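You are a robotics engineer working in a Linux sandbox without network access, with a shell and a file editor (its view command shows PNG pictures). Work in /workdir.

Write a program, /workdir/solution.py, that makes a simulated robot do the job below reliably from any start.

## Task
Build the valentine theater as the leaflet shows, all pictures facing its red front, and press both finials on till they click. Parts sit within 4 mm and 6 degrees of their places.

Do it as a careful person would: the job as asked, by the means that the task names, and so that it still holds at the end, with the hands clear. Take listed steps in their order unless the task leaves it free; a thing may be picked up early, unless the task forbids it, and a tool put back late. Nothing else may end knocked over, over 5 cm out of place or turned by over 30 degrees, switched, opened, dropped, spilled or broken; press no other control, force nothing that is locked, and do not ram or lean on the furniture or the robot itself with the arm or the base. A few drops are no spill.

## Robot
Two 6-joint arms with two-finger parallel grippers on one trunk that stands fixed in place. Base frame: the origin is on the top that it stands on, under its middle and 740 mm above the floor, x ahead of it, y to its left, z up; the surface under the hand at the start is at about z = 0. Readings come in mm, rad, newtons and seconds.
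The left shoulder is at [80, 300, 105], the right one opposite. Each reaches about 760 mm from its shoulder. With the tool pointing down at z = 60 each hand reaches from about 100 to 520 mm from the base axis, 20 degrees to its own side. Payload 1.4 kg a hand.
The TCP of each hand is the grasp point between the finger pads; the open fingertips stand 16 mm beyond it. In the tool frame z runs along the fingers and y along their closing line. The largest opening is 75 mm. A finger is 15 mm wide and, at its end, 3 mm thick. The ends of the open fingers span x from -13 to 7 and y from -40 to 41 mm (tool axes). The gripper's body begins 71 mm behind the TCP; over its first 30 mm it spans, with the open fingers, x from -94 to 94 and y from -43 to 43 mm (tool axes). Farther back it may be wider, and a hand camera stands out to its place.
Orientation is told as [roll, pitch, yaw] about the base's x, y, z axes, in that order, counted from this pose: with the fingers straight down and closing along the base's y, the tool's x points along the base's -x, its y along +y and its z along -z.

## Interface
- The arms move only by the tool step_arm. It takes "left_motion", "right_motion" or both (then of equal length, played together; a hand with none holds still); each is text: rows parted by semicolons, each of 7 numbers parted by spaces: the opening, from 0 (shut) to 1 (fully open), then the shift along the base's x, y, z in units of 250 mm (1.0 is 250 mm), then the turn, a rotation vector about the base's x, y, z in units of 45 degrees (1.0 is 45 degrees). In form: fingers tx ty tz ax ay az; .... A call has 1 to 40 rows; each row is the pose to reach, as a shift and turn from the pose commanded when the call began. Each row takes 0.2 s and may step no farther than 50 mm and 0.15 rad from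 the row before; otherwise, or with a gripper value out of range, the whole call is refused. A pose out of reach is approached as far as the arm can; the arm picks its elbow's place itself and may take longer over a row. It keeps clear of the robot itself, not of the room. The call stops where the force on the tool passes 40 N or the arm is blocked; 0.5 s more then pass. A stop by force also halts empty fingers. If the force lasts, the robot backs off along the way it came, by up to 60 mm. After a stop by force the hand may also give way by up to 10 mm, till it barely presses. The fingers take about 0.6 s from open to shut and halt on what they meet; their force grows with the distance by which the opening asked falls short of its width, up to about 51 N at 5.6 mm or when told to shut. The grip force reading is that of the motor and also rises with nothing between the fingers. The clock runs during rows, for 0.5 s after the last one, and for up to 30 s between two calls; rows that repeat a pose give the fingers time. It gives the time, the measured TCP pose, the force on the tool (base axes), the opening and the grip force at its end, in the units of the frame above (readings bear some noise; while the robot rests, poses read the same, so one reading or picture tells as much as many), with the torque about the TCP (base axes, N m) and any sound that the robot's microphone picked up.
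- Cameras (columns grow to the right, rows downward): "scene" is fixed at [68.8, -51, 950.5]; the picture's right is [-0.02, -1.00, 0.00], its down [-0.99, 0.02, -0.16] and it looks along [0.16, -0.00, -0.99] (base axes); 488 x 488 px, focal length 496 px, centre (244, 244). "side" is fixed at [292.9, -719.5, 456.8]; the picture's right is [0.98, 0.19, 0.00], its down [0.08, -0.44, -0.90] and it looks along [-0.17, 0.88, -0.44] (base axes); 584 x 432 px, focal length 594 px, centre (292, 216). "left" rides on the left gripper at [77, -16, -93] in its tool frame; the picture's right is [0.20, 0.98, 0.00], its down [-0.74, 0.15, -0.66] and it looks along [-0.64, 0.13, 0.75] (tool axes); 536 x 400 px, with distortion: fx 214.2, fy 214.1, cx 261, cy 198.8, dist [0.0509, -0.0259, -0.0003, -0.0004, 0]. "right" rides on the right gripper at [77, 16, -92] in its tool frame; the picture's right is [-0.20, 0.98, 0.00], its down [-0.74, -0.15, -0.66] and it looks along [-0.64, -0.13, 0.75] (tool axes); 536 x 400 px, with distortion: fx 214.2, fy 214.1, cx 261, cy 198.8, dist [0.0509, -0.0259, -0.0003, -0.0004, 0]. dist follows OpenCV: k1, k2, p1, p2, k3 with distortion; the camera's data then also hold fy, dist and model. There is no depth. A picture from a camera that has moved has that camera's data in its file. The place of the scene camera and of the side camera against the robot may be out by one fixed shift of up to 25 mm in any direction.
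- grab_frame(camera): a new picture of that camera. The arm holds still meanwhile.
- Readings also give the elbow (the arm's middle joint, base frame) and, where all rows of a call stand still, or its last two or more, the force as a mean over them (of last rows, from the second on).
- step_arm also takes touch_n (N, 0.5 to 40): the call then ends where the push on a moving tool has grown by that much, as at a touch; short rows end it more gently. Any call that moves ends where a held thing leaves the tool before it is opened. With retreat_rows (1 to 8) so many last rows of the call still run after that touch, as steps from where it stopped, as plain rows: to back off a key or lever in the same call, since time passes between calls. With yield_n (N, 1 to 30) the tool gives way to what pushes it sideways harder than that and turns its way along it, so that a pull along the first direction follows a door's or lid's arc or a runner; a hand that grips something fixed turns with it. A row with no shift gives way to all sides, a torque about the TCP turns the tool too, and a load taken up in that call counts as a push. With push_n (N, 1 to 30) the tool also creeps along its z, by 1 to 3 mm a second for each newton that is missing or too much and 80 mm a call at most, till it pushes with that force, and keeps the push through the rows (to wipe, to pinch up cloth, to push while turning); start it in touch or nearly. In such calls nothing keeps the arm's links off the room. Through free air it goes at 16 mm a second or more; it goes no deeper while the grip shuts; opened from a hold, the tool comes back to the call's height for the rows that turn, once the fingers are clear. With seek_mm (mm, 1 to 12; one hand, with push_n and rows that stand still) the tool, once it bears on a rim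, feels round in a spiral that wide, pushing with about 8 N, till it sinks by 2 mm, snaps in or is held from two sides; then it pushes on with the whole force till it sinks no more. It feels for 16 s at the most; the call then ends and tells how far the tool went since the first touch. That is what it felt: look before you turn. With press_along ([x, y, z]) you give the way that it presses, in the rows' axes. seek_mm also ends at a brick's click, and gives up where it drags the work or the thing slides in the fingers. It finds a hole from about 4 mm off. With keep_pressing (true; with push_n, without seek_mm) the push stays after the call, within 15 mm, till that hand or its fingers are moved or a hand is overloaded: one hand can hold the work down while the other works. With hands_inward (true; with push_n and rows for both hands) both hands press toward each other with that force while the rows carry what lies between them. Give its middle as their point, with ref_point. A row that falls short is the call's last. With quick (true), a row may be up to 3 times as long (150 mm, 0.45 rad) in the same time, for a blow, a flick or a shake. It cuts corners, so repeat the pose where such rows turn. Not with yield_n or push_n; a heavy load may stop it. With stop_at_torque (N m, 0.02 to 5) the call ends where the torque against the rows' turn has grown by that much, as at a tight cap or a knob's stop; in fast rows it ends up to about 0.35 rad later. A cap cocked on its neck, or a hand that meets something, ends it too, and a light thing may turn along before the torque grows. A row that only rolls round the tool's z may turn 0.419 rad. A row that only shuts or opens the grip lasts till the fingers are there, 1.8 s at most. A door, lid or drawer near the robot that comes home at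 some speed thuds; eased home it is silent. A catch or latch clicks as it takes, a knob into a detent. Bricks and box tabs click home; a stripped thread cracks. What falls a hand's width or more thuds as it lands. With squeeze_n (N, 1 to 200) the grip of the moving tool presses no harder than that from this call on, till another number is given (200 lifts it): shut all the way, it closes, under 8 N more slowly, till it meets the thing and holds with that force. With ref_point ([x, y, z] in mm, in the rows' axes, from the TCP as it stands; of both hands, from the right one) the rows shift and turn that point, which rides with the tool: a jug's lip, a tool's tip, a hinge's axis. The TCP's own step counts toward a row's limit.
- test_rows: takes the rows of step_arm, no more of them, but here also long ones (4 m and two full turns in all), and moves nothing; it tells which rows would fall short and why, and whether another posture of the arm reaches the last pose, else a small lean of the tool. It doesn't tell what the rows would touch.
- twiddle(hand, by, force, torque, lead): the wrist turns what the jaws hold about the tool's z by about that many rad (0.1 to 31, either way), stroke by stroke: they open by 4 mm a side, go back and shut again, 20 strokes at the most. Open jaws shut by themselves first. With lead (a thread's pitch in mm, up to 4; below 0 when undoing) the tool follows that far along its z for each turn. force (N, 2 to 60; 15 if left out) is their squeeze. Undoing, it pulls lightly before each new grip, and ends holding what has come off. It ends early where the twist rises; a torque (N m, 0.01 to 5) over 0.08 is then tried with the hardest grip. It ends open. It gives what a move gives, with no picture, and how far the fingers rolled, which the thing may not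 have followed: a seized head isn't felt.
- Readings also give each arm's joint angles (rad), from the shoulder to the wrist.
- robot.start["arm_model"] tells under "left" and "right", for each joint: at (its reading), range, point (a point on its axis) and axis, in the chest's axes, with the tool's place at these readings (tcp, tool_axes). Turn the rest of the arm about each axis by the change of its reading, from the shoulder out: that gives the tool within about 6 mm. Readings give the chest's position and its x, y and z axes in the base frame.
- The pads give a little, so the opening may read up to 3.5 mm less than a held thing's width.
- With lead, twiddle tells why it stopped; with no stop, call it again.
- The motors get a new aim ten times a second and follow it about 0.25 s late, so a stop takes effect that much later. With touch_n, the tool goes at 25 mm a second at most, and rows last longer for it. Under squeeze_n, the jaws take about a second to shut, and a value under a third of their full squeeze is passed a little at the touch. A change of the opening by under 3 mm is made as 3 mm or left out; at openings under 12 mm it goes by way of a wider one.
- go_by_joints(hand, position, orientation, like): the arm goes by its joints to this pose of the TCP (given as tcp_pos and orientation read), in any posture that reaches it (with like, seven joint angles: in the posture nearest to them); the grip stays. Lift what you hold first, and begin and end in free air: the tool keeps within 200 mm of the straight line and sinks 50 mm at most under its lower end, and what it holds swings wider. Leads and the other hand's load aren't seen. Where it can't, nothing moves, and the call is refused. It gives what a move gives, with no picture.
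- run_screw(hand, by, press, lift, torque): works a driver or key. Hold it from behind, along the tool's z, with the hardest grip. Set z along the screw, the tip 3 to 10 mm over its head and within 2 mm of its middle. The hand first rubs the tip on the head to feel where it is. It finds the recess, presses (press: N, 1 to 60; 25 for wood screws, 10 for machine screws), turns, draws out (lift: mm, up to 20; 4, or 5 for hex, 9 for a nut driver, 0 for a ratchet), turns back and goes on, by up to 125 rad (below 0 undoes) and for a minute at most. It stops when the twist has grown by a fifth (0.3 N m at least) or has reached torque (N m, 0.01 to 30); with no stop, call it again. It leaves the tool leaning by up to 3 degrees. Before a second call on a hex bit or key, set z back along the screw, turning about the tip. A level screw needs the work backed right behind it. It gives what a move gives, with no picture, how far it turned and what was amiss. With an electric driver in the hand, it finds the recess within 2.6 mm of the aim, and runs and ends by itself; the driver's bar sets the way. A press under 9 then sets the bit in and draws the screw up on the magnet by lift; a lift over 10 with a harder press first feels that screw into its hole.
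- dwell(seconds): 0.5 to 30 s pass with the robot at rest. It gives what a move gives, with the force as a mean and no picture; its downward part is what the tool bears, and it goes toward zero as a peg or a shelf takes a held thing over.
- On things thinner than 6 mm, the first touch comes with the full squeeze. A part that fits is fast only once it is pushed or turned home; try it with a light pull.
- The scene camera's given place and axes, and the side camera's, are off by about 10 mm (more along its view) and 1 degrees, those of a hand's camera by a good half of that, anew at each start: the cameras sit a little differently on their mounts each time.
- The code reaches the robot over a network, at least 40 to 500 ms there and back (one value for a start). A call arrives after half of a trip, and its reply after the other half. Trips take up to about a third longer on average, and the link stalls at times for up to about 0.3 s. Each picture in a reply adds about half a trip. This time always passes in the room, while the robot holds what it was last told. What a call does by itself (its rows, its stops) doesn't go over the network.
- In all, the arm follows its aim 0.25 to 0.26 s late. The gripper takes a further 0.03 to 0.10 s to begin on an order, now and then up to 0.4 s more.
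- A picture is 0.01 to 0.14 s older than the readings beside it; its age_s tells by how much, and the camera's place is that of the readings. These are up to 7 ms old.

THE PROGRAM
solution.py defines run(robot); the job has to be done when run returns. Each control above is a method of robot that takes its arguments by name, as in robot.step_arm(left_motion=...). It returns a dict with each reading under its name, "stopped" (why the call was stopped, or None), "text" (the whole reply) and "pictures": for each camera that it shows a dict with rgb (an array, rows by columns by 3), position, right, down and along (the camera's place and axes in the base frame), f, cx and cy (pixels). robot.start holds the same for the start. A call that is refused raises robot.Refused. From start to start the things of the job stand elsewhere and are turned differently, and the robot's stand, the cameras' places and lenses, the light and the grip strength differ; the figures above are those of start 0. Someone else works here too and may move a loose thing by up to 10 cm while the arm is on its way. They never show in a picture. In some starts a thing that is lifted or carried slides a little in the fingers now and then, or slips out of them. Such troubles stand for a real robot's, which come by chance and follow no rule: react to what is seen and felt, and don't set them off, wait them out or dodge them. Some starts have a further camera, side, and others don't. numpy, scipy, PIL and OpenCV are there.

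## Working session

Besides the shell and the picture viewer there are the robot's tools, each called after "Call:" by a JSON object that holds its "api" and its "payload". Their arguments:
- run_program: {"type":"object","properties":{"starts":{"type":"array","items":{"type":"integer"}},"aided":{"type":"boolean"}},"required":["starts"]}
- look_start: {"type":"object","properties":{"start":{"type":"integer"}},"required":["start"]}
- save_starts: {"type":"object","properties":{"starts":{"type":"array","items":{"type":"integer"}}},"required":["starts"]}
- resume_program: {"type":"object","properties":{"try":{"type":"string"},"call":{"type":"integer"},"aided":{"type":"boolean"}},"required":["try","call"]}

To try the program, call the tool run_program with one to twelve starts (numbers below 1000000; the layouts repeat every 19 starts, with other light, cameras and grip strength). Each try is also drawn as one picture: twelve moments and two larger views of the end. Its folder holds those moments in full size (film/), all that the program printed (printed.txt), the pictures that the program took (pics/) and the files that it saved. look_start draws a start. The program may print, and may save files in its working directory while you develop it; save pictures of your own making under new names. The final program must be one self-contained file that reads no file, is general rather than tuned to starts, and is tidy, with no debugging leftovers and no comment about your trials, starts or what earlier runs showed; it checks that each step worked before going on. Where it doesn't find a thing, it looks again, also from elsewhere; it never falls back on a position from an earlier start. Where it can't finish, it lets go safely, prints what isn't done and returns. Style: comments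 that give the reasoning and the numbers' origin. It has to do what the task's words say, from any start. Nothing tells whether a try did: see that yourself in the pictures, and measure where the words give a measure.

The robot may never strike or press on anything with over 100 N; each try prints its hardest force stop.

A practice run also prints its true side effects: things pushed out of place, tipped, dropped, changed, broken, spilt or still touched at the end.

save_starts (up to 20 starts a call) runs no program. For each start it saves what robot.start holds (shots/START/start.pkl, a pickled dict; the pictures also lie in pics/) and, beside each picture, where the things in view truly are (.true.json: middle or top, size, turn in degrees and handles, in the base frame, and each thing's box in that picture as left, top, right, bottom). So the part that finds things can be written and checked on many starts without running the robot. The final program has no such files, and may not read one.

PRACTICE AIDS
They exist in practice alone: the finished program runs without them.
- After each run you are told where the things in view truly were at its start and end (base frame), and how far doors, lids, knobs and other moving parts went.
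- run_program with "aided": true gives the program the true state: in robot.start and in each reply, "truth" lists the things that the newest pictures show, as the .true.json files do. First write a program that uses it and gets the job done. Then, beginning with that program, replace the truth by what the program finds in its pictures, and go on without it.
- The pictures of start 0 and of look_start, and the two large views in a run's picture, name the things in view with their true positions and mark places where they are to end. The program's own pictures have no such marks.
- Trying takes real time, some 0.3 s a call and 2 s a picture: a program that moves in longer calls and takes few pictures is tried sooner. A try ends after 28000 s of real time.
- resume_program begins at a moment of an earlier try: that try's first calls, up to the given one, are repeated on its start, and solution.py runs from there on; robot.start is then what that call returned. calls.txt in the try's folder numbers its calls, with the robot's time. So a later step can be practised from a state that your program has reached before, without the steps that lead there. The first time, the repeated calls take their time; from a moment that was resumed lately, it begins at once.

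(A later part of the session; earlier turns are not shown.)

View /workdir/runs/016_start48/film.png

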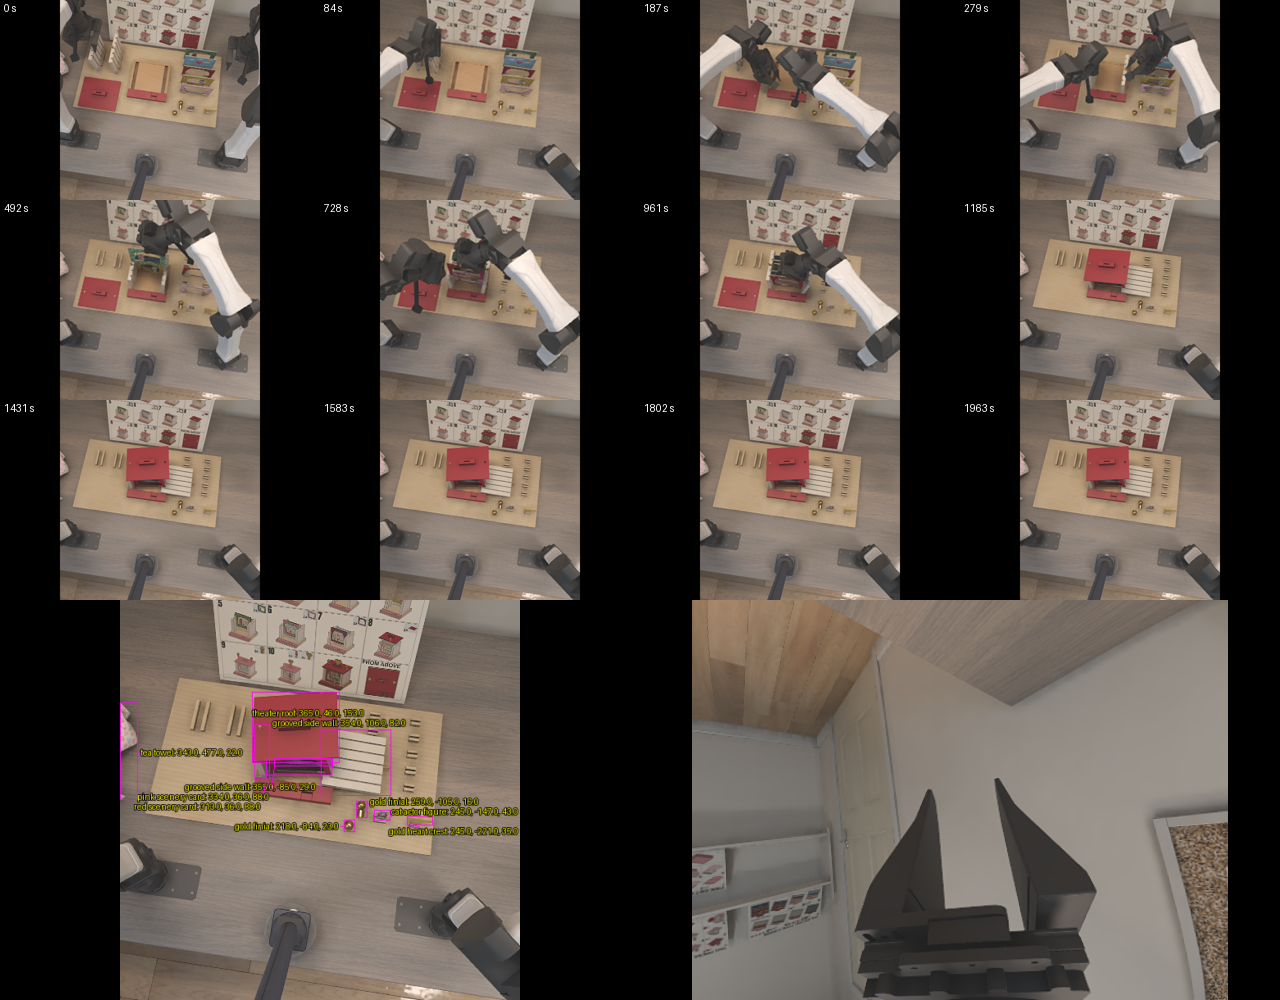

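```bash
cd /workdir; wc -l src/*.py; cat src/k_job.py
```

```text
   100 src/a_geom.py
   186 src/b_model.py
   253 src/c_vision.py
    78 src/d_arm.py
   205 src/e_belief.py
   118 src/f_space.py
   125 src/g_hands.py
    54 src/h_survey.py
   106 src/i_eyes.py
   181 src/j_grasps.py
   493 src/k_job.py
  1899 total


# ---------------------------------------------------------------- the job

STEPS = ('wall_a', 'wall_b', *CARDS, 'roof', 'finial_a', 'finial_b', 'cat', 'heart')  # as in the leaflet
# The parts that have no holder: their colour, the poses that they can lie in, and two points of theirs by
# which poses are told apart.
FINIAL = ('gold', [shift(0, 0, BOARD_TOP)] + [lying(a) for a in range(0, 360, 15)], [(0, 0, 0), (0, 0, 34)])
LOOSE = dict(roof=('red', [pose(rz(a), (0, 0, BOARD_TOP)) for a in range(-90, 90, 3)], [(66, 80, 0), (-66, -80, 0)]),
             finial_a=FINIAL, finial_b=FINIAL)
# Offsets (x, y, turn in degrees) to try when a part stays on its slot's rim, which takes it from about 1 mm off.
PECKS = np.array([(0, 0, 0), (0, 0, 0), (0.8, 0.6, 0), (-0.8, -0.6, 0), (0.8, -0.6, 0.5), (-0.8, 0.6, -0.5),
                  (1.6, 1.3, 0), (-1.6, -1.3, 0), (1.6, -1.3, 0), (-1.6, 1.3, 0)])
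# How a part may have moved since it was seen: in the fingers, on the board, as it was let go, and in a fall.
SLID, PUSHED = spread((3, 0.7, 3), (1.5, 4, 1.5)), spread((3, 3, 0), (0, 0, 3))
RELEASED, FALLEN = spread((1, 1, 3), (2, 2, 1)), spread((6, 6, 3), (3, 3, 5))


class Place:
    """Where a part is to go: its possible poses as the belief has them now, the things that these depend on,
    and how far above them it first meets a rim."""

    def __init__(self, poses, anchors, depth):
        self.poses, self.anchors, self.depth = poses, anchors, depth
        self.rise, self.resting = depth + 13, anchors == ['board']

    def way_out(self, T):
        """The tool's poses on its way off a part that it has put here."""
        return from_above(T)[::-1] if self.resting else withdrawal(T)


def seat_of(belief, part):
    """The part's place in the theater.  The right wall is turned round, so that its grooves face inward."""
    at = belief.pose

    def across(x, y, z):
        """The frame midway between this point of the left wall and its mirror image on the right one."""
        left, right = apply(at('wall_b'), (x, y, z)), apply(at('wall_a'), (-x, y, z))
        return pose(rz(math.atan2(right[0] - left[0], left[1] - right[1]) / DEG), (left + right) / 2)

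    height, walls = WALL_TOP - SLOT_FLOOR, ['wall_a', 'wall_b']
    if part in walls:
        T = shift(MIDDLE, WALL_Y, SLOT_FLOOR) if part == 'wall_b' else pose(rz(180), (MIDDLE, -WALL_Y, SLOT_FLOOR))
        return Place(lambda: [at('stage') @ T], ['stage'], STAGE_TOP - SLOT_FLOOR)
    if part in CARDS:
        x, depth = GROOVE_STEP * (2 - CARDS.index(part)), WALL_TOP - STAGE_TOP
        return Place(lambda: [across(x, -0.8, height) @ shift(0, 0, -depth)], walls, depth)
    if part == 'roof':
        return Place(lambda: [across(0, PEG_Y - WALL_Y, height) @ pose(rz(a)) for a in (0, 180)], walls, 18)
    if part == 'cat':
        return Place(lambda: [at('stage') @ shift(-70.05, -30, SLOT_FLOOR)], ['stage'], STAGE_TOP - SLOT_FLOOR)
    if part == 'heart':  # the roof may lie either way round, but the heart is to face the front
        return Place(lambda: [at('roof') @ pose(rz(180 * (at('roof')[0, :3] @ at('stage')[0, :3] < 0)), (0, 0, 4.5))], ['roof'], 15.5)
    wall = 'wall_b' if part == 'finial_a' else 'wall_a'
    return Place(lambda: [pose(rz(a), apply(at(wall), (0, PEG_Y - WALL_Y, ROOF_TOP - SLOT_FLOOR))) for a in range(0, 360, 15)], [wall], 13.5)


def grounded(part, T):
    """The pose T, raised or lowered onto the board or the table; over the board's edge, in between."""
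    marks = apply(T, LOOSE[part][2])
    share = np.clip(off_board(marks.mean(0)) / (0.4 * norm(np.subtract(*marks))), 0, 1)
    foot = 0 if T[2, 2] > 0.5 else lying(0)[2, 3] - BOARD_TOP
    return pose(T[:3, :3], (*T[:2, 3], BOARD_TOP * (1 - share) + foot))


def landed(belief, part, T):
    """Where a part comes to rest that falls straight down from T.  The roof tips till its middle is lowest."""
    foot = 0.95 * SHAPES[part].cloud[SHAPES[part].cloud[:, 2] == 0]  # on its very rim it would not stay
    blocks = Blocks([(belief.pose(name), ranges) for name in belief.things() if name != part
                     for ranges in SHAPES[name].boxes[:1 if name == 'room' else None]])
    falls = (blocks.distance(apply(T, foot)[:, None] - np.outer(np.arange(600), (0, 0, 1))) < 0.5).argmax(1)
    if part != 'roof':
        return shift(0, 0, -falls.min()) @ T
    x, y, z = apply(T, foot).T
    plane = linprog((0, 0, 1), -np.c_[x - T[0, 3], y - T[1, 3], np.ones(len(x))], falls - z, bounds=(None, None)).x
    return pose(rot(np.arctan((plane[1], -plane[0], 0))) @ rz(heading(T)), (*T[:2, 3], plane[2]))


def rest_at(belief, part, T, grasp):
    """A place on the board, in the open or in one of the holders there, which are 12 mm high.  With a rough grasp
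    it is the tool that goes as planned, however the part has turned in the fingers."""
    holders = Blocks([(np.eye(4), ranges) for ranges in SHAPES['board'].boxes[1:]])
    return Place(lambda: [T @ grasp.T @ belief.value[part] if grasp.rough and part in belief.holder else T], ['board'],
                 12 * (part not in LOOSE and holders.distance(apply(T, SHAPES[part].cloud)).min() < 2))


def tipped(end, degrees, inset):
    """A wall, against its level pose: tipped about its foot's corner at this end (1 or -1), and set back from there."""
    return shift(end * (62 - inset), 0, 0) @ pose(ry(end * degrees)) @ shift(-end * 62, 0, 0)


class Job:
    def __init__(self, robot):
        self.belief = Belief()
        self.hands = Hands(robot, self.belief)
        self.eyes = Eyes(self.hands)
        self.built = ['stage']
        # Where to begin looking for the loose parts: the free patches left and right of the stage's front.
        self.last_seen = {part: np.array([-90.0, 200 if part == 'roof' else -125]) for part in LOOSE}
        self.missed_at = np.full(2, np.inf)
        self.taken = None  # how the held part sat in the fingers at first

    def prepare(self):
        find_board(self.belief, self.hands.robot.start)
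        for hand in SIDE:
            self.eyes.rise(hand)
        for hand in SIDE:
            self.eyes.calibrate(hand)
            self.clear_away(hand)

    def clear_away(self, *hands):
        """Parks these hands, or both: high up, and as far as there is room swung outward, off the other arm's way
        and the scene camera's view.  A hand that has no free way is tried again after the other."""
        belief = self.belief
        for hand in hands or (*SIDE, 'left'):
            stands = np.array([(SIDE[hand] * swing, -0.25, 1.5, 1.17, 0, 0) for swing in (0.65, 0.9, 0.4, 0.1, -0.2)])
            T = Links(belief.value[hand + ' base'], stands[np.minimum(self.hands.space(hand).clearance(stands), 40).argmax()]).tool()
            if norm(gap(T, belief.tool(hand))[:3]) > 30:
                with contextlib.suppress(Trouble):
                    self.hands.travel(hand, T)

    def spot(self, part, view, radius):
        """Looks for a loose part by its colour, round where it was last seen.  Tells whether it is as believed,
        as far as this view shows; if not, it is moved in the belief, or forgotten."""
        belief, (colour, rests, marks) = self.belief, LOOSE[part]
        others = {name: body for name, body in belief.bodies(view.name).items() if name != part}
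        was, size = belief.value.get(part), 2 if part == 'roof' else 1

        def scan(middle, reach, step, *more):
            """The scores of its poses round middle, and the best pose."""
            poses = [shift(*-middle, 0) @ T for T in (*[grounded(part, shift(*middle, 0) @ rest) for rest in rests], *more)]
            scores = cover(view, others, SHAPES[part].solids, colour, poses, middle, reach, step * size)
            k, *cell = np.unravel_index(scores.argmax(), scores.shape)
            return scores, grounded(part, shift(*middle + step * size * (np.array(cell) - len(scores[0]) // 2), 0) @ poses[k])

        scores, T = scan(apply(scan(self.last_seen[part], radius, np.clip(radius / 70, 1.5, 2.2))[1], marks).mean(0)[:2], 18, 0.8)
        if was is not None:
            stays = scan(apply(was, marks).mean(0)[:2], 18, 0.8, was)[0][-1]
            stays = stays[(slice(len(stays) // 2 - 3, len(stays) // 2 + 4),) * 2].max()
            shown = bare(view, apply(was, SHAPES[part].cloud), others)[0].mean()
            near = any(np.linalg.norm(apply(T, marks) - apply(was, marks)[::order], axis=1).max() < 8 for order in (1, 3 - 2 * size))
            if stays < 0.45 or not near: say('spot?', part, view.name, 'stays %.2f shown %.2f best %.2f' % (stays, shown, scores.max()), near)
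            if (near or scores.max() < max(0.35, stays + 0.05)) and stays > 0.4 * shown - 0.1:
                return True
        belief.forget(part)
        say('spot', part, view.name, round(float(scores.max()), 2), T[:3, 3], round(heading(T)), 'lying' if T[2, 2] < 0.5 else '')
        if scores.max() > 0.35:
            # It may lean on something: a finial on the board's edge, the roof on whatever is under it.
            leans = abs(off_board(apply(T, marks).mean(0))) < norm(np.subtract(*marks)) / 2
            if part == 'roof':
                T = landed(belief, part, shift(0, 0, 30) @ T)
                leans = leans or T[2, 2] < 0.9999
            belief.put(part, T, spread((2.5, 2.5, 0.1 + leans), (0.1 + 2 * leans, 0.1 + 2 * leans, 10 / size ** 2)))
            belief.see([view], [part])
            self.last_seen[part] = apply(belief.pose(part), marks).mean(0)[:2]
        return False

    def survey(self):
        """With both arms out of the way, looks from above at what may have been moved."""
        self.clear_away()
        views = self.eyes.look('scene')
        self.eyes.follow(views, (self.built, PUSHED), (self.built, 10 * PUSHED))
        for part in LOOSE:
            for radius in (150, 320) if part not in self.built else ():
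                self.spot(part, views[0], radius)
                if part in self.belief.value:
                    break

    def search(self, part):
        """Looks with the hands' cameras for a part that the scene camera doesn't show."""
        for hand in (*SIDE, *SIDE):
            for T in self.eyes.vantages(hand, np.r_[self.last_seen[part], 20], (260, 320), 50, 2):
                with contextlib.suppress(Trouble):
                    self.hands.travel(hand, T, margin=40)
                    views = self.eyes.look(hand)
                    self.belief.see(views)
                    self.spot(part, views[0], 150)
                if part in self.belief.value:
                    return
            self.clear_away(hand)
        raise Trouble(f'the {part} is nowhere in sight')

    def sight(self, part, hand):
        """Makes sure, with the hand that is about to touch it, where the part is."""
        views, before = self.eyes.look(hand), self.belief.pose(part)
        fits = self.eyes.follow(views, ([part], PUSHED), *[([part], FALLEN)] * (part == 'roof'))
        say('approach', part, np.round(fits[part], 2), tw(gap(self.belief.pose(part), before)))
        # The hand's shadow can hide the colour, so a part that was found again at the same place is trusted.
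        where = self.last_seen.get(part)
        met = fits[part][0] > 0.5 and fits[part][1] > 20
        if part in LOOSE and not met and norm(where - self.missed_at) > 5 and not self.spot(part, views[0], 25):
            self.missed_at = where
            raise Trouble(f'the {part} is not where it was seen')

    def sweep(self, part, hand, tools):
        self.hands.grip[hand] = Planner.FORK
        self.hands.travel(hand, tools[0])
        self.sight(part, hand)
        self.hands.settle(hand, tools[1], 1.0, 1.0)
        self.hands.slide(hand, *tools[2:], step=3)
        self.belief.forget(part)
        self.last_seen[part] = tools[-1][:2, 3]

    def take(self, part, hand, grasp):
        belief, hands = self.belief, self.hands
        hands.grip[hand] = grasp.opening
        hands.travel(hand, from_above(belief.pose(part) @ grasp.T)[0])
        for k in (1, 2):
            self.sight(part, hand)
            way = from_above(belief.pose(part) @ grasp.T)
            hands.settle(hand, way[k - 1], 1.5, 1.0)
            hands.settle(hand, way[k], 1.0, 0.7)
        T = inv(belief.tool(hand)) @ belief.pose(part)
        width = hands.fingers(hand, 0, squeeze_n=grasp.squeeze)
        say('width', width, hands.reply[hand + '_grasp_force'], hands.reply[hand + '_ft_force'], tw(gap(T, inv(grasp.T))))
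        if not max(1.0, grasp.width - 4 - 20 * grasp.rough) < width < grasp.width + 3 + 8 * grasp.rough:
            hands.fingers(hand, grasp.opening)
            if part in LOOSE:
                belief.forget(part)
            raise Trouble(f'the fingers closed to {width:.0f} mm on the {part}')
        # The pads center the part between them, and turn a plate flat against them.
        x, _, z = apply(T, grasp.spot)
        ball = part.startswith('finial')
        R = T[:3, :3] if ball else rot(np.cross(T[:3, :3] @ grasp.T[:3, 1], (0, 1, 0))) @ T[:3, :3]
        belief.holder[part] = hand
        belief.set(part, pose(R, (x, 0, z)) @ inv(shift(*grasp.spot)), spread(0, 0))
        belief.loosen([part], spread((0.7, 0.3, 0.7), (0.6, 0.8, 0.6)) + ball * spread(0, 1) + grasp.rough * spread((2, 0.5, 0.5), (2, 2, 12)))
        self.taken = belief.value[part]

    def slips(self, part):
        """The ways in which the held part may have moved: a little any way, or well down in the fingers."""
        down, doubt = self.belief.tool(self.belief.holder[part])[2, :3], SLID / 4
        doubt[:3, :3] += 4 ** 2 * np.outer(down, down)
        return [([part], SLID)] + [([part], doubt, self.belief.sunk(part, self.taken, mm))
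                                   for mm in range(0, 25 if part.startswith('wall') else 9, 8) if not part.startswith('finial')]

    def draw_out(self, part, hand):
        """Lifts the held part straight up till it is clear of all, and looks how it sits in the fingers."""
        belief, space = self.belief, self.hands.space(hand)
        cloud = apply(belief.pose(part), SHAPES[part].cloud)
        up = next((up for up in range(2, 130, 4) if space.blocks.distance(cloud + (0, 0, up)).min() > 10), 26)
        self.hands.slide(hand, self.hands.raised(hand, shift(0, 0, up) @ belief.tool(hand), 12))
        before = belief.value[part]
        fits = self.eyes.follow(self.eyes.look(hand), *self.slips(part))
        say('lifted', up, np.round(fits[part], 2), tw(gap(belief.value[part], before)), belief.opening[hand])

    def bring(self, part, hand, grasp, place):
        """Carries the part over its place and has the other hand look on.  Gives the number of the pose taken."""
        belief, hands = self.belief, self.hands
        held = copy.copy(grasp)
        held.T = inv(belief.value[part])
        grade, k = Planner(belief, part, place).best_seat(hand, held)
        say('bring', round(grade, 2), k)
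        if grade == 0:
            raise Trouble(f'as the {part} is held, its place is out of reach')
        hands.travel(hand, hands.raised(hand, shift(0, 0, place.rise) @ place.poses()[k] @ held.T, 14), margin=26)

        def rows(trial):
            """How the state shifts the part's corners against what it is to meet."""
            own = trial.rows(part)
            return np.concatenate([(own - carry(trial.pose(part)[:3, 3] - trial.pose(anchor)[:3, 3]) @ trial.rows(anchor))
                                   * np.c_[[1, 1, 0.5, 25, 25, 50 * (not part.startswith('finial'))]] for anchor in place.anchors])

        tool = shift(0, 0, grasp.short) @ place.poses()[k] @ held.T
        below = [(T, ranges) for T in (tool, place.way_out(tool)[-1], shift(0, 0, place.rise / 2 - grasp.short) @ tool) for ranges in hand_boxes(hand, grasp.opening)]
        mouth = place.poses()[k][:3, 3] + (0, 0, place.depth + 5)
        if not self.eyes.watch(OTHER[hand], mouth, [([part], SLID), (place.anchors, PUSHED)], rows, below): say('NO WATCH')
        return k

    def feel(self, part, hand, seat, goals, limit, give=0.0):
        """Takes the part through these poses, told against its seat, till it pushes with limit newtons (3, once
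        it is down) or stays behind by as much, at 2 N a millimetre.  It gives way sideways by a share of what
        it is pushed aside.  Tells how high it then is, and whether it met anything."""
        belief, hands, log = self.belief, self.hands, []
        for goal in goals:
            aside = gap(belief.pose(part), goal) * (1, 1, 0, 1, 1, 1)
            hands.play(hand, hands.line(hand, [nudge(goal, give * aside) @ inv(belief.value[part])], 4))
            height = belief.pose(part)[2, 3] - seat[2, 3]
            met = hands.lift(hand) > (limit if height > 2.2 else 3) or belief.pose(part)[2, 3] - goal[2, 3] > 0.8 * limit
            log.append((round(float(height), 1), round(float(belief.pose(part)[2, 3] - goal[2, 3]), 1), round(hands.lift(hand), 1)))
            if met:
                break
        say('feel', met, log[-9:], 'max', max(f[2] for f in log), tw(gap(belief.pose(part), seat)))
        self.jolt()
        return height, met

    def jolt(self):
        """The stage stands loose, so a touch may have shifted all that is built, and each part within its play."""
        self.belief.loosen(self.built, spread((0.3, 0.3, 0), (0, 0, 0.15)))
        for part in self.built[1:]:
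            self.belief.loosen([part], spread((0.1, 0.1, 0), (0.05, 0.03, 0.03)))

    def check(self, part, wide=False):
        """Looks with both hands how the held part and the theater stand to each other; if wide, from above too."""
        before = self.belief.value[part]
        views = self.eyes.look(*SIDE, *['scene'] * wide)
        fit = self.eyes.follow(views, *self.slips(part), *[(self.built, size * PUSHED) for size in (1, 10)[:1 + wide]])[part]
        say('check', np.round(fit, 2), 'moved', tw(gap(self.belief.value[part], before)), 'since taken', gap(self.belief.value[part], self.taken)[:3])

    def hover(self, part, hand, goal, rim):
        """Brings the part down to goal.  It may have slid in the fingers, so it goes by steps that would press with
        7 N at the most.  If it meets the rim early, that tells how far it has slid, and it is lifted again."""
        belief, hands = self.belief, self.hands
        if belief.pose(part)[2, 3] < goal[2, 3] - 3:
            hands.slide(hand, shift(0, 0, goal[2, 3] - belief.pose(part)[2, 3]) @ belief.tool(hand))
        start = belief.pose(part)
        twist = gap(goal, start)
        count = max(1, math.ceil(-twist[2] / 3.5))
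        for k in range(1, count + 1):
            hands.slide(hand, nudge(start, twist * np.r_[[min(1, 3 * k / count)] * 2, k / count, [min(1, 3 * k / count)] * 3]) @ inv(belief.value[part]))
            if hands.lift(hand) > 4:
                over = apply(belief.pose(part), SHAPES[part].cloud)[:, 2].min() - rim
                say('EARLY', round(over, 1), hands.reply[hand + '_ft_force'])
                belief.value[part] = belief.sunk(part, belief.value[part], np.clip(over, 0, 25))
                belief.loosen([part], SLID)
                self.jolt()
                hands.slide(hand, shift(0, 0, 10) @ belief.tool(hand))
                return False
        return True

    def enter(self, part, hand, place, k):
        """Gets the part's foot past the rim, by light touches: from some 6 N on it would turn in the fingers.
        The cat, which is held by its edges, turns at any touch.  A wall is as long as its slot, so it goes in
        by the corner nearer the hand, is drawn to the slot's end, and is set level there."""
        belief, hands, depth = self.belief, self.hands, place.depth
        lean, moves = np.eye(4), [(z, np.eye(4)) for z in np.arange(0, -6.1, -1.2)]
        if part.startswith('wall') and place.anchors == ['stage']:
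            end = -np.sign(inv(belief.value[part])[0, 2])
            lean = tipped(end, 4, 3)
            moves = [(z, lean) for z, _ in moves[:5]] + [(-4.8, tipped(end, a, -2.5)) for a in (4, 2.4, 1.6, 0.8, 0)] + moves[5:]

        def over(height, offset=np.eye(4), turn=0):
            return offset @ shift(0, 0, depth + height) @ place.poses()[k] @ pose(rz(turn))

        for number, (x, y, turn) in enumerate(PECKS * belief.rng.choice((-1, 1), 3)):
            for _ in range(4):
                arrived = self.hover(part, hand, over(8) @ lean, over(0)[2, 3])
                self.check(part, wide=number % 4 == 2)
                if arrived and abs(gap(belief.pose(part), over(8) @ lean)[2]) < 3:
                    break
            say('hover', np.array((x, y, turn)), 'off', tw(gap(belief.pose(part), over(8) @ lean)))
            if depth == 0:
                return
            seat = over(-depth, shift(x, y, 0), turn)
            for height in (5, 3.2, 1.8):
                hands.slide(hand, shift(0, 0, depth + height) @ seat @ lean @ inv(belief.value[part]))
            height, met = self.feel(part, hand, seat, [shift(0, 0, depth + z) @ seat @ T for z, T in moves], 4.5)
            if not met or height < depth - 3.8:
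                return
            hands.play(hand, hands.line(hand, [shift(0, 0, depth + 7 - height) @ belief.tool(hand)], 4))
        raise Trouble(f"the {part} doesn't go into its place")

    def lower(self, part, hand, place, k, short):
        """Slides the part home, or to short of there: it has to meet no firm stop before that height, unless
        it has slid in the fingers by as much."""
        belief, hands = self.belief, self.hands
        for attempt in range(4):
            seat = shift(0, 0, short) @ place.poses()[k]
            now = belief.pose(part)[2, 3] - seat[2, 3]
            heights = [*np.arange(now - 4, 25, -9), *np.arange(min(now - 2, 22), 4.5, -3), *np.arange(min(now - 1, 4), -1.5 if short else -7, -1.5)]
            height, _ = self.feel(part, hand, seat, [shift(0, 0, z) @ seat for z in heights or [0]], 6 + 2 * attempt, 0.4)
            hands.play(hand, hands.line(hand, [shift(0, 0, height) @ seat @ inv(belief.value[part])]))  # takes the push off
            if abs(height) < 2.2 or place.depth == 0 or 0 < height < (0, 5, 5, 25)[attempt]:  # a part that jams so far in drops home once let go
                return
            belief.strain(hand)
            self.check(part)
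            say('lowered', tw(gap(belief.pose(part), place.poses()[k])))
        raise Trouble(f'the {part} stops {height:.0f} mm above its place')

    def press(self, part, hand, place, k):
        """Presses a finial down its peg till it clicks.  The wrist is so soft that an aim straight down would
        drag the theater sideways, so the aim is set off by what each joint gives."""
        belief, hands = self.belief, self.hands
        seat = place.poses()[k]
        self.feel(part, hand, seat, [shift(0, 0, z) @ seat for z in np.arange(5.5, 0, -1.2)], 3)
        tool, start, drift, clicked = belief.tool(hand), hands.aim[hand], np.zeros(6), False
        for newtons in np.arange(3, 34, 1.5):
            sunk = shift(0, 0, min(0, belief.tool(hand)[2, 3] - tool[2, 3])) @ tool
            hands.play(hand, [nudge(hands.as_read(hand, sunk, newtons * (SERVO + FLEX)), drift)] * 2)
            drift += 0.4 * gap(hands.as_read(hand, sunk, newtons * FLEX), hands.reading[hand]) * (1, 1, 0, 1, 1, 1)
            say('press', newtons, tw(gap(belief.pose(part), seat)), np.array(hands.reply[hand + '_ft_force']), tw(drift))
            if 'snap' in hands.reply.get('heard', '') or 'click' in hands.reply.get('heard', ''):
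                clicked = True
                break
        hands.play(hand, hands.line(hand, [shift(0, 0, 0.5 - clicked * (tool[2, 3] - (seat @ inv(belief.value[part]))[2, 3])) @ tool], 4))
        say('eased', tw(gap(belief.pose(part), seat)), np.array(hands.reply[hand + '_ft_force']))
        for _ in range(4):
            self.jolt()
        if not clicked:
            raise Trouble(f"the {part} doesn't click")

    def set_down(self, part, hand, grasp, place):
        belief, hands, resting = self.belief, self.hands, place.resting
        self.draw_out(part, hand)
        k = self.bring(part, hand, grasp, place)
        mark(self, part + ' over')
        self.enter(part, hand, place, k)
        if part.startswith('finial') and not resting:
            self.press(part, hand, place, k)
        else:
            self.lower(part, hand, place, k, grasp.short * (not resting))
        T = place.poses()[k]
        belief.put(part, T, spread((0.35, 0.35, 0.15), (0.15, 0.15, 0.3)) + resting * PUSHED / 9)
        hands.fingers(hand, grasp.opening)
        hands.slide(hand, *place.way_out(belief.tool(hand))[1:])
        fits = self.eyes.follow(self.eyes.look(*SIDE), ([part], RELEASED), (self.built + [part] * (not resting), PUSHED))
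        off = gap(belief.pose(part), place.poses()[k])
        say('left', part, np.round(fits[part], 2), tw(off))
        if resting:
            self.last_seen[part] = apply(T, SHAPES[part].cloud).mean(0)[:2]
        elif off[2] > 3 and fits[part][0] > 0.4 and not part.startswith('finial'):
            raise Trouble(f'the {part} stands {off[2]:.0f} mm too high')
        else:
            self.built.append(part)

    def advance(self, part):
        """Brings the part to its seat, or to where it can be taken in a better way."""
        belief = self.belief
        self.survey()
        mark(self, part)
        if part not in belief.value:
            self.search(part)
        seat = seat_of(belief, part)
        planner = Planner(belief, part, seat)
        plan = planner.plan()
        if plan is None and part.startswith('finial'):
            say('PLAN sweep')
            return self.sweep(part, *planner.sweep())
        if plan is None:
            raise Trouble(f'no hand can bring the {part} to its place')
        hand, grasp, rest = plan
        say('PLAN', part, hand, desc(grasp), grasp.short, grasp.rough, None if rest is None else (rest[:2, 3], round(heading(rest))), planner.note)
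        self.take(part, hand, grasp)
        source = rest_at(belief, part, belief.pose(part), grasp)
        # If it won't go to its place as it is held, it is put back, to be taken anew.
        for place in [seat if rest is None else rest_at(belief, part, rest, grasp)] * 3 + [source] * 2:
            try:
                return self.set_down(part, hand, grasp, place)
            except Dropped as trouble:
                say('TROUBLE', trouble)
                return self.recover(part, hand, grasp, seat, source)
            except Trouble as trouble:
                if part not in belief.holder:
                    raise
                say('TROUBLE', trouble)
        self.let_go(part, hand, grasp.opening)
        raise Trouble(f'the {part} could not be put back')

    def recover(self, part, hand, grasp, seat, source):
        """Looks for a part that has slipped out: right under the hand, in its seat, and where it came from."""
        belief, hands = self.belief, self.hands
        mark(self, 'dropped')
        T = landed(belief, part, belief.pose(part))
        places = [P for P in (*seat.poses()[:2], *source.poses()) if norm(gap(P, T)[:2]) < 10 and abs(gap(P, T)[5]) < 0.2]
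        belief.put(part, T, RELEASED)
        hands.fingers(hand, grasp.opening)
        self.back_off()
        views = self.eyes.look(*SIDE, 'scene')
        fit = self.eyes.follow(views, ([part], FALLEN), *[([part], RELEASED, P) for P in places], (self.built, PUSHED))[part]
        say('recover', np.round(fit, 2), T[:3, 3], tw(gap(belief.pose(part), T)))
        self.last_seen[part] = apply(belief.pose(part), SHAPES[part].cloud).mean(0)[:2]
        if fit[0] < 0.35:
            belief.forget(part)
        elif not part.startswith('finial') and min(norm(gap(belief.pose(part), P) * (1, 1, 1, 40, 40, 40)) for P in seat.poses()) < 2.5:
            self.built.append(part)

    def let_go(self, part, hand, opening):
        """Lowers the held part till it touches something, and leaves it there."""
        belief, hands = self.belief, self.hands
        height = apply(belief.pose(part), SHAPES[part].cloud)[:, 2].min()
        with contextlib.suppress(Trouble):
            hands.play(hand, hands.line(hand, [shift(0, 0, -height) @ belief.tool(hand)]), touch_n=8)
        belief.put(part, belief.pose(part), PUSHED + RELEASED)
        hands.fingers(hand, opening)

    def back_off(self):
        """Takes a hand that is close to things up from them."""
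        for hand in SIDE:
            if self.hands.space(hand).clearance(self.belief.angles_for(hand, self.belief.tool(hand)))[0] < 8:
                with contextlib.suppress(Trouble):
                    self.hands.slide(hand, shift(0, 0, 22) @ self.belief.tool(hand))

    def build(self, part):
        """Tells whether the part got to its seat."""
        for _ in range(12):
            if part in self.built or part not in (*LOOSE, *self.belief.value):
                break
            try:
                self.advance(part)
            except Trouble as trouble:
                say('TROUBLE', trouble)
                self.back_off()
        return part in self.built
```

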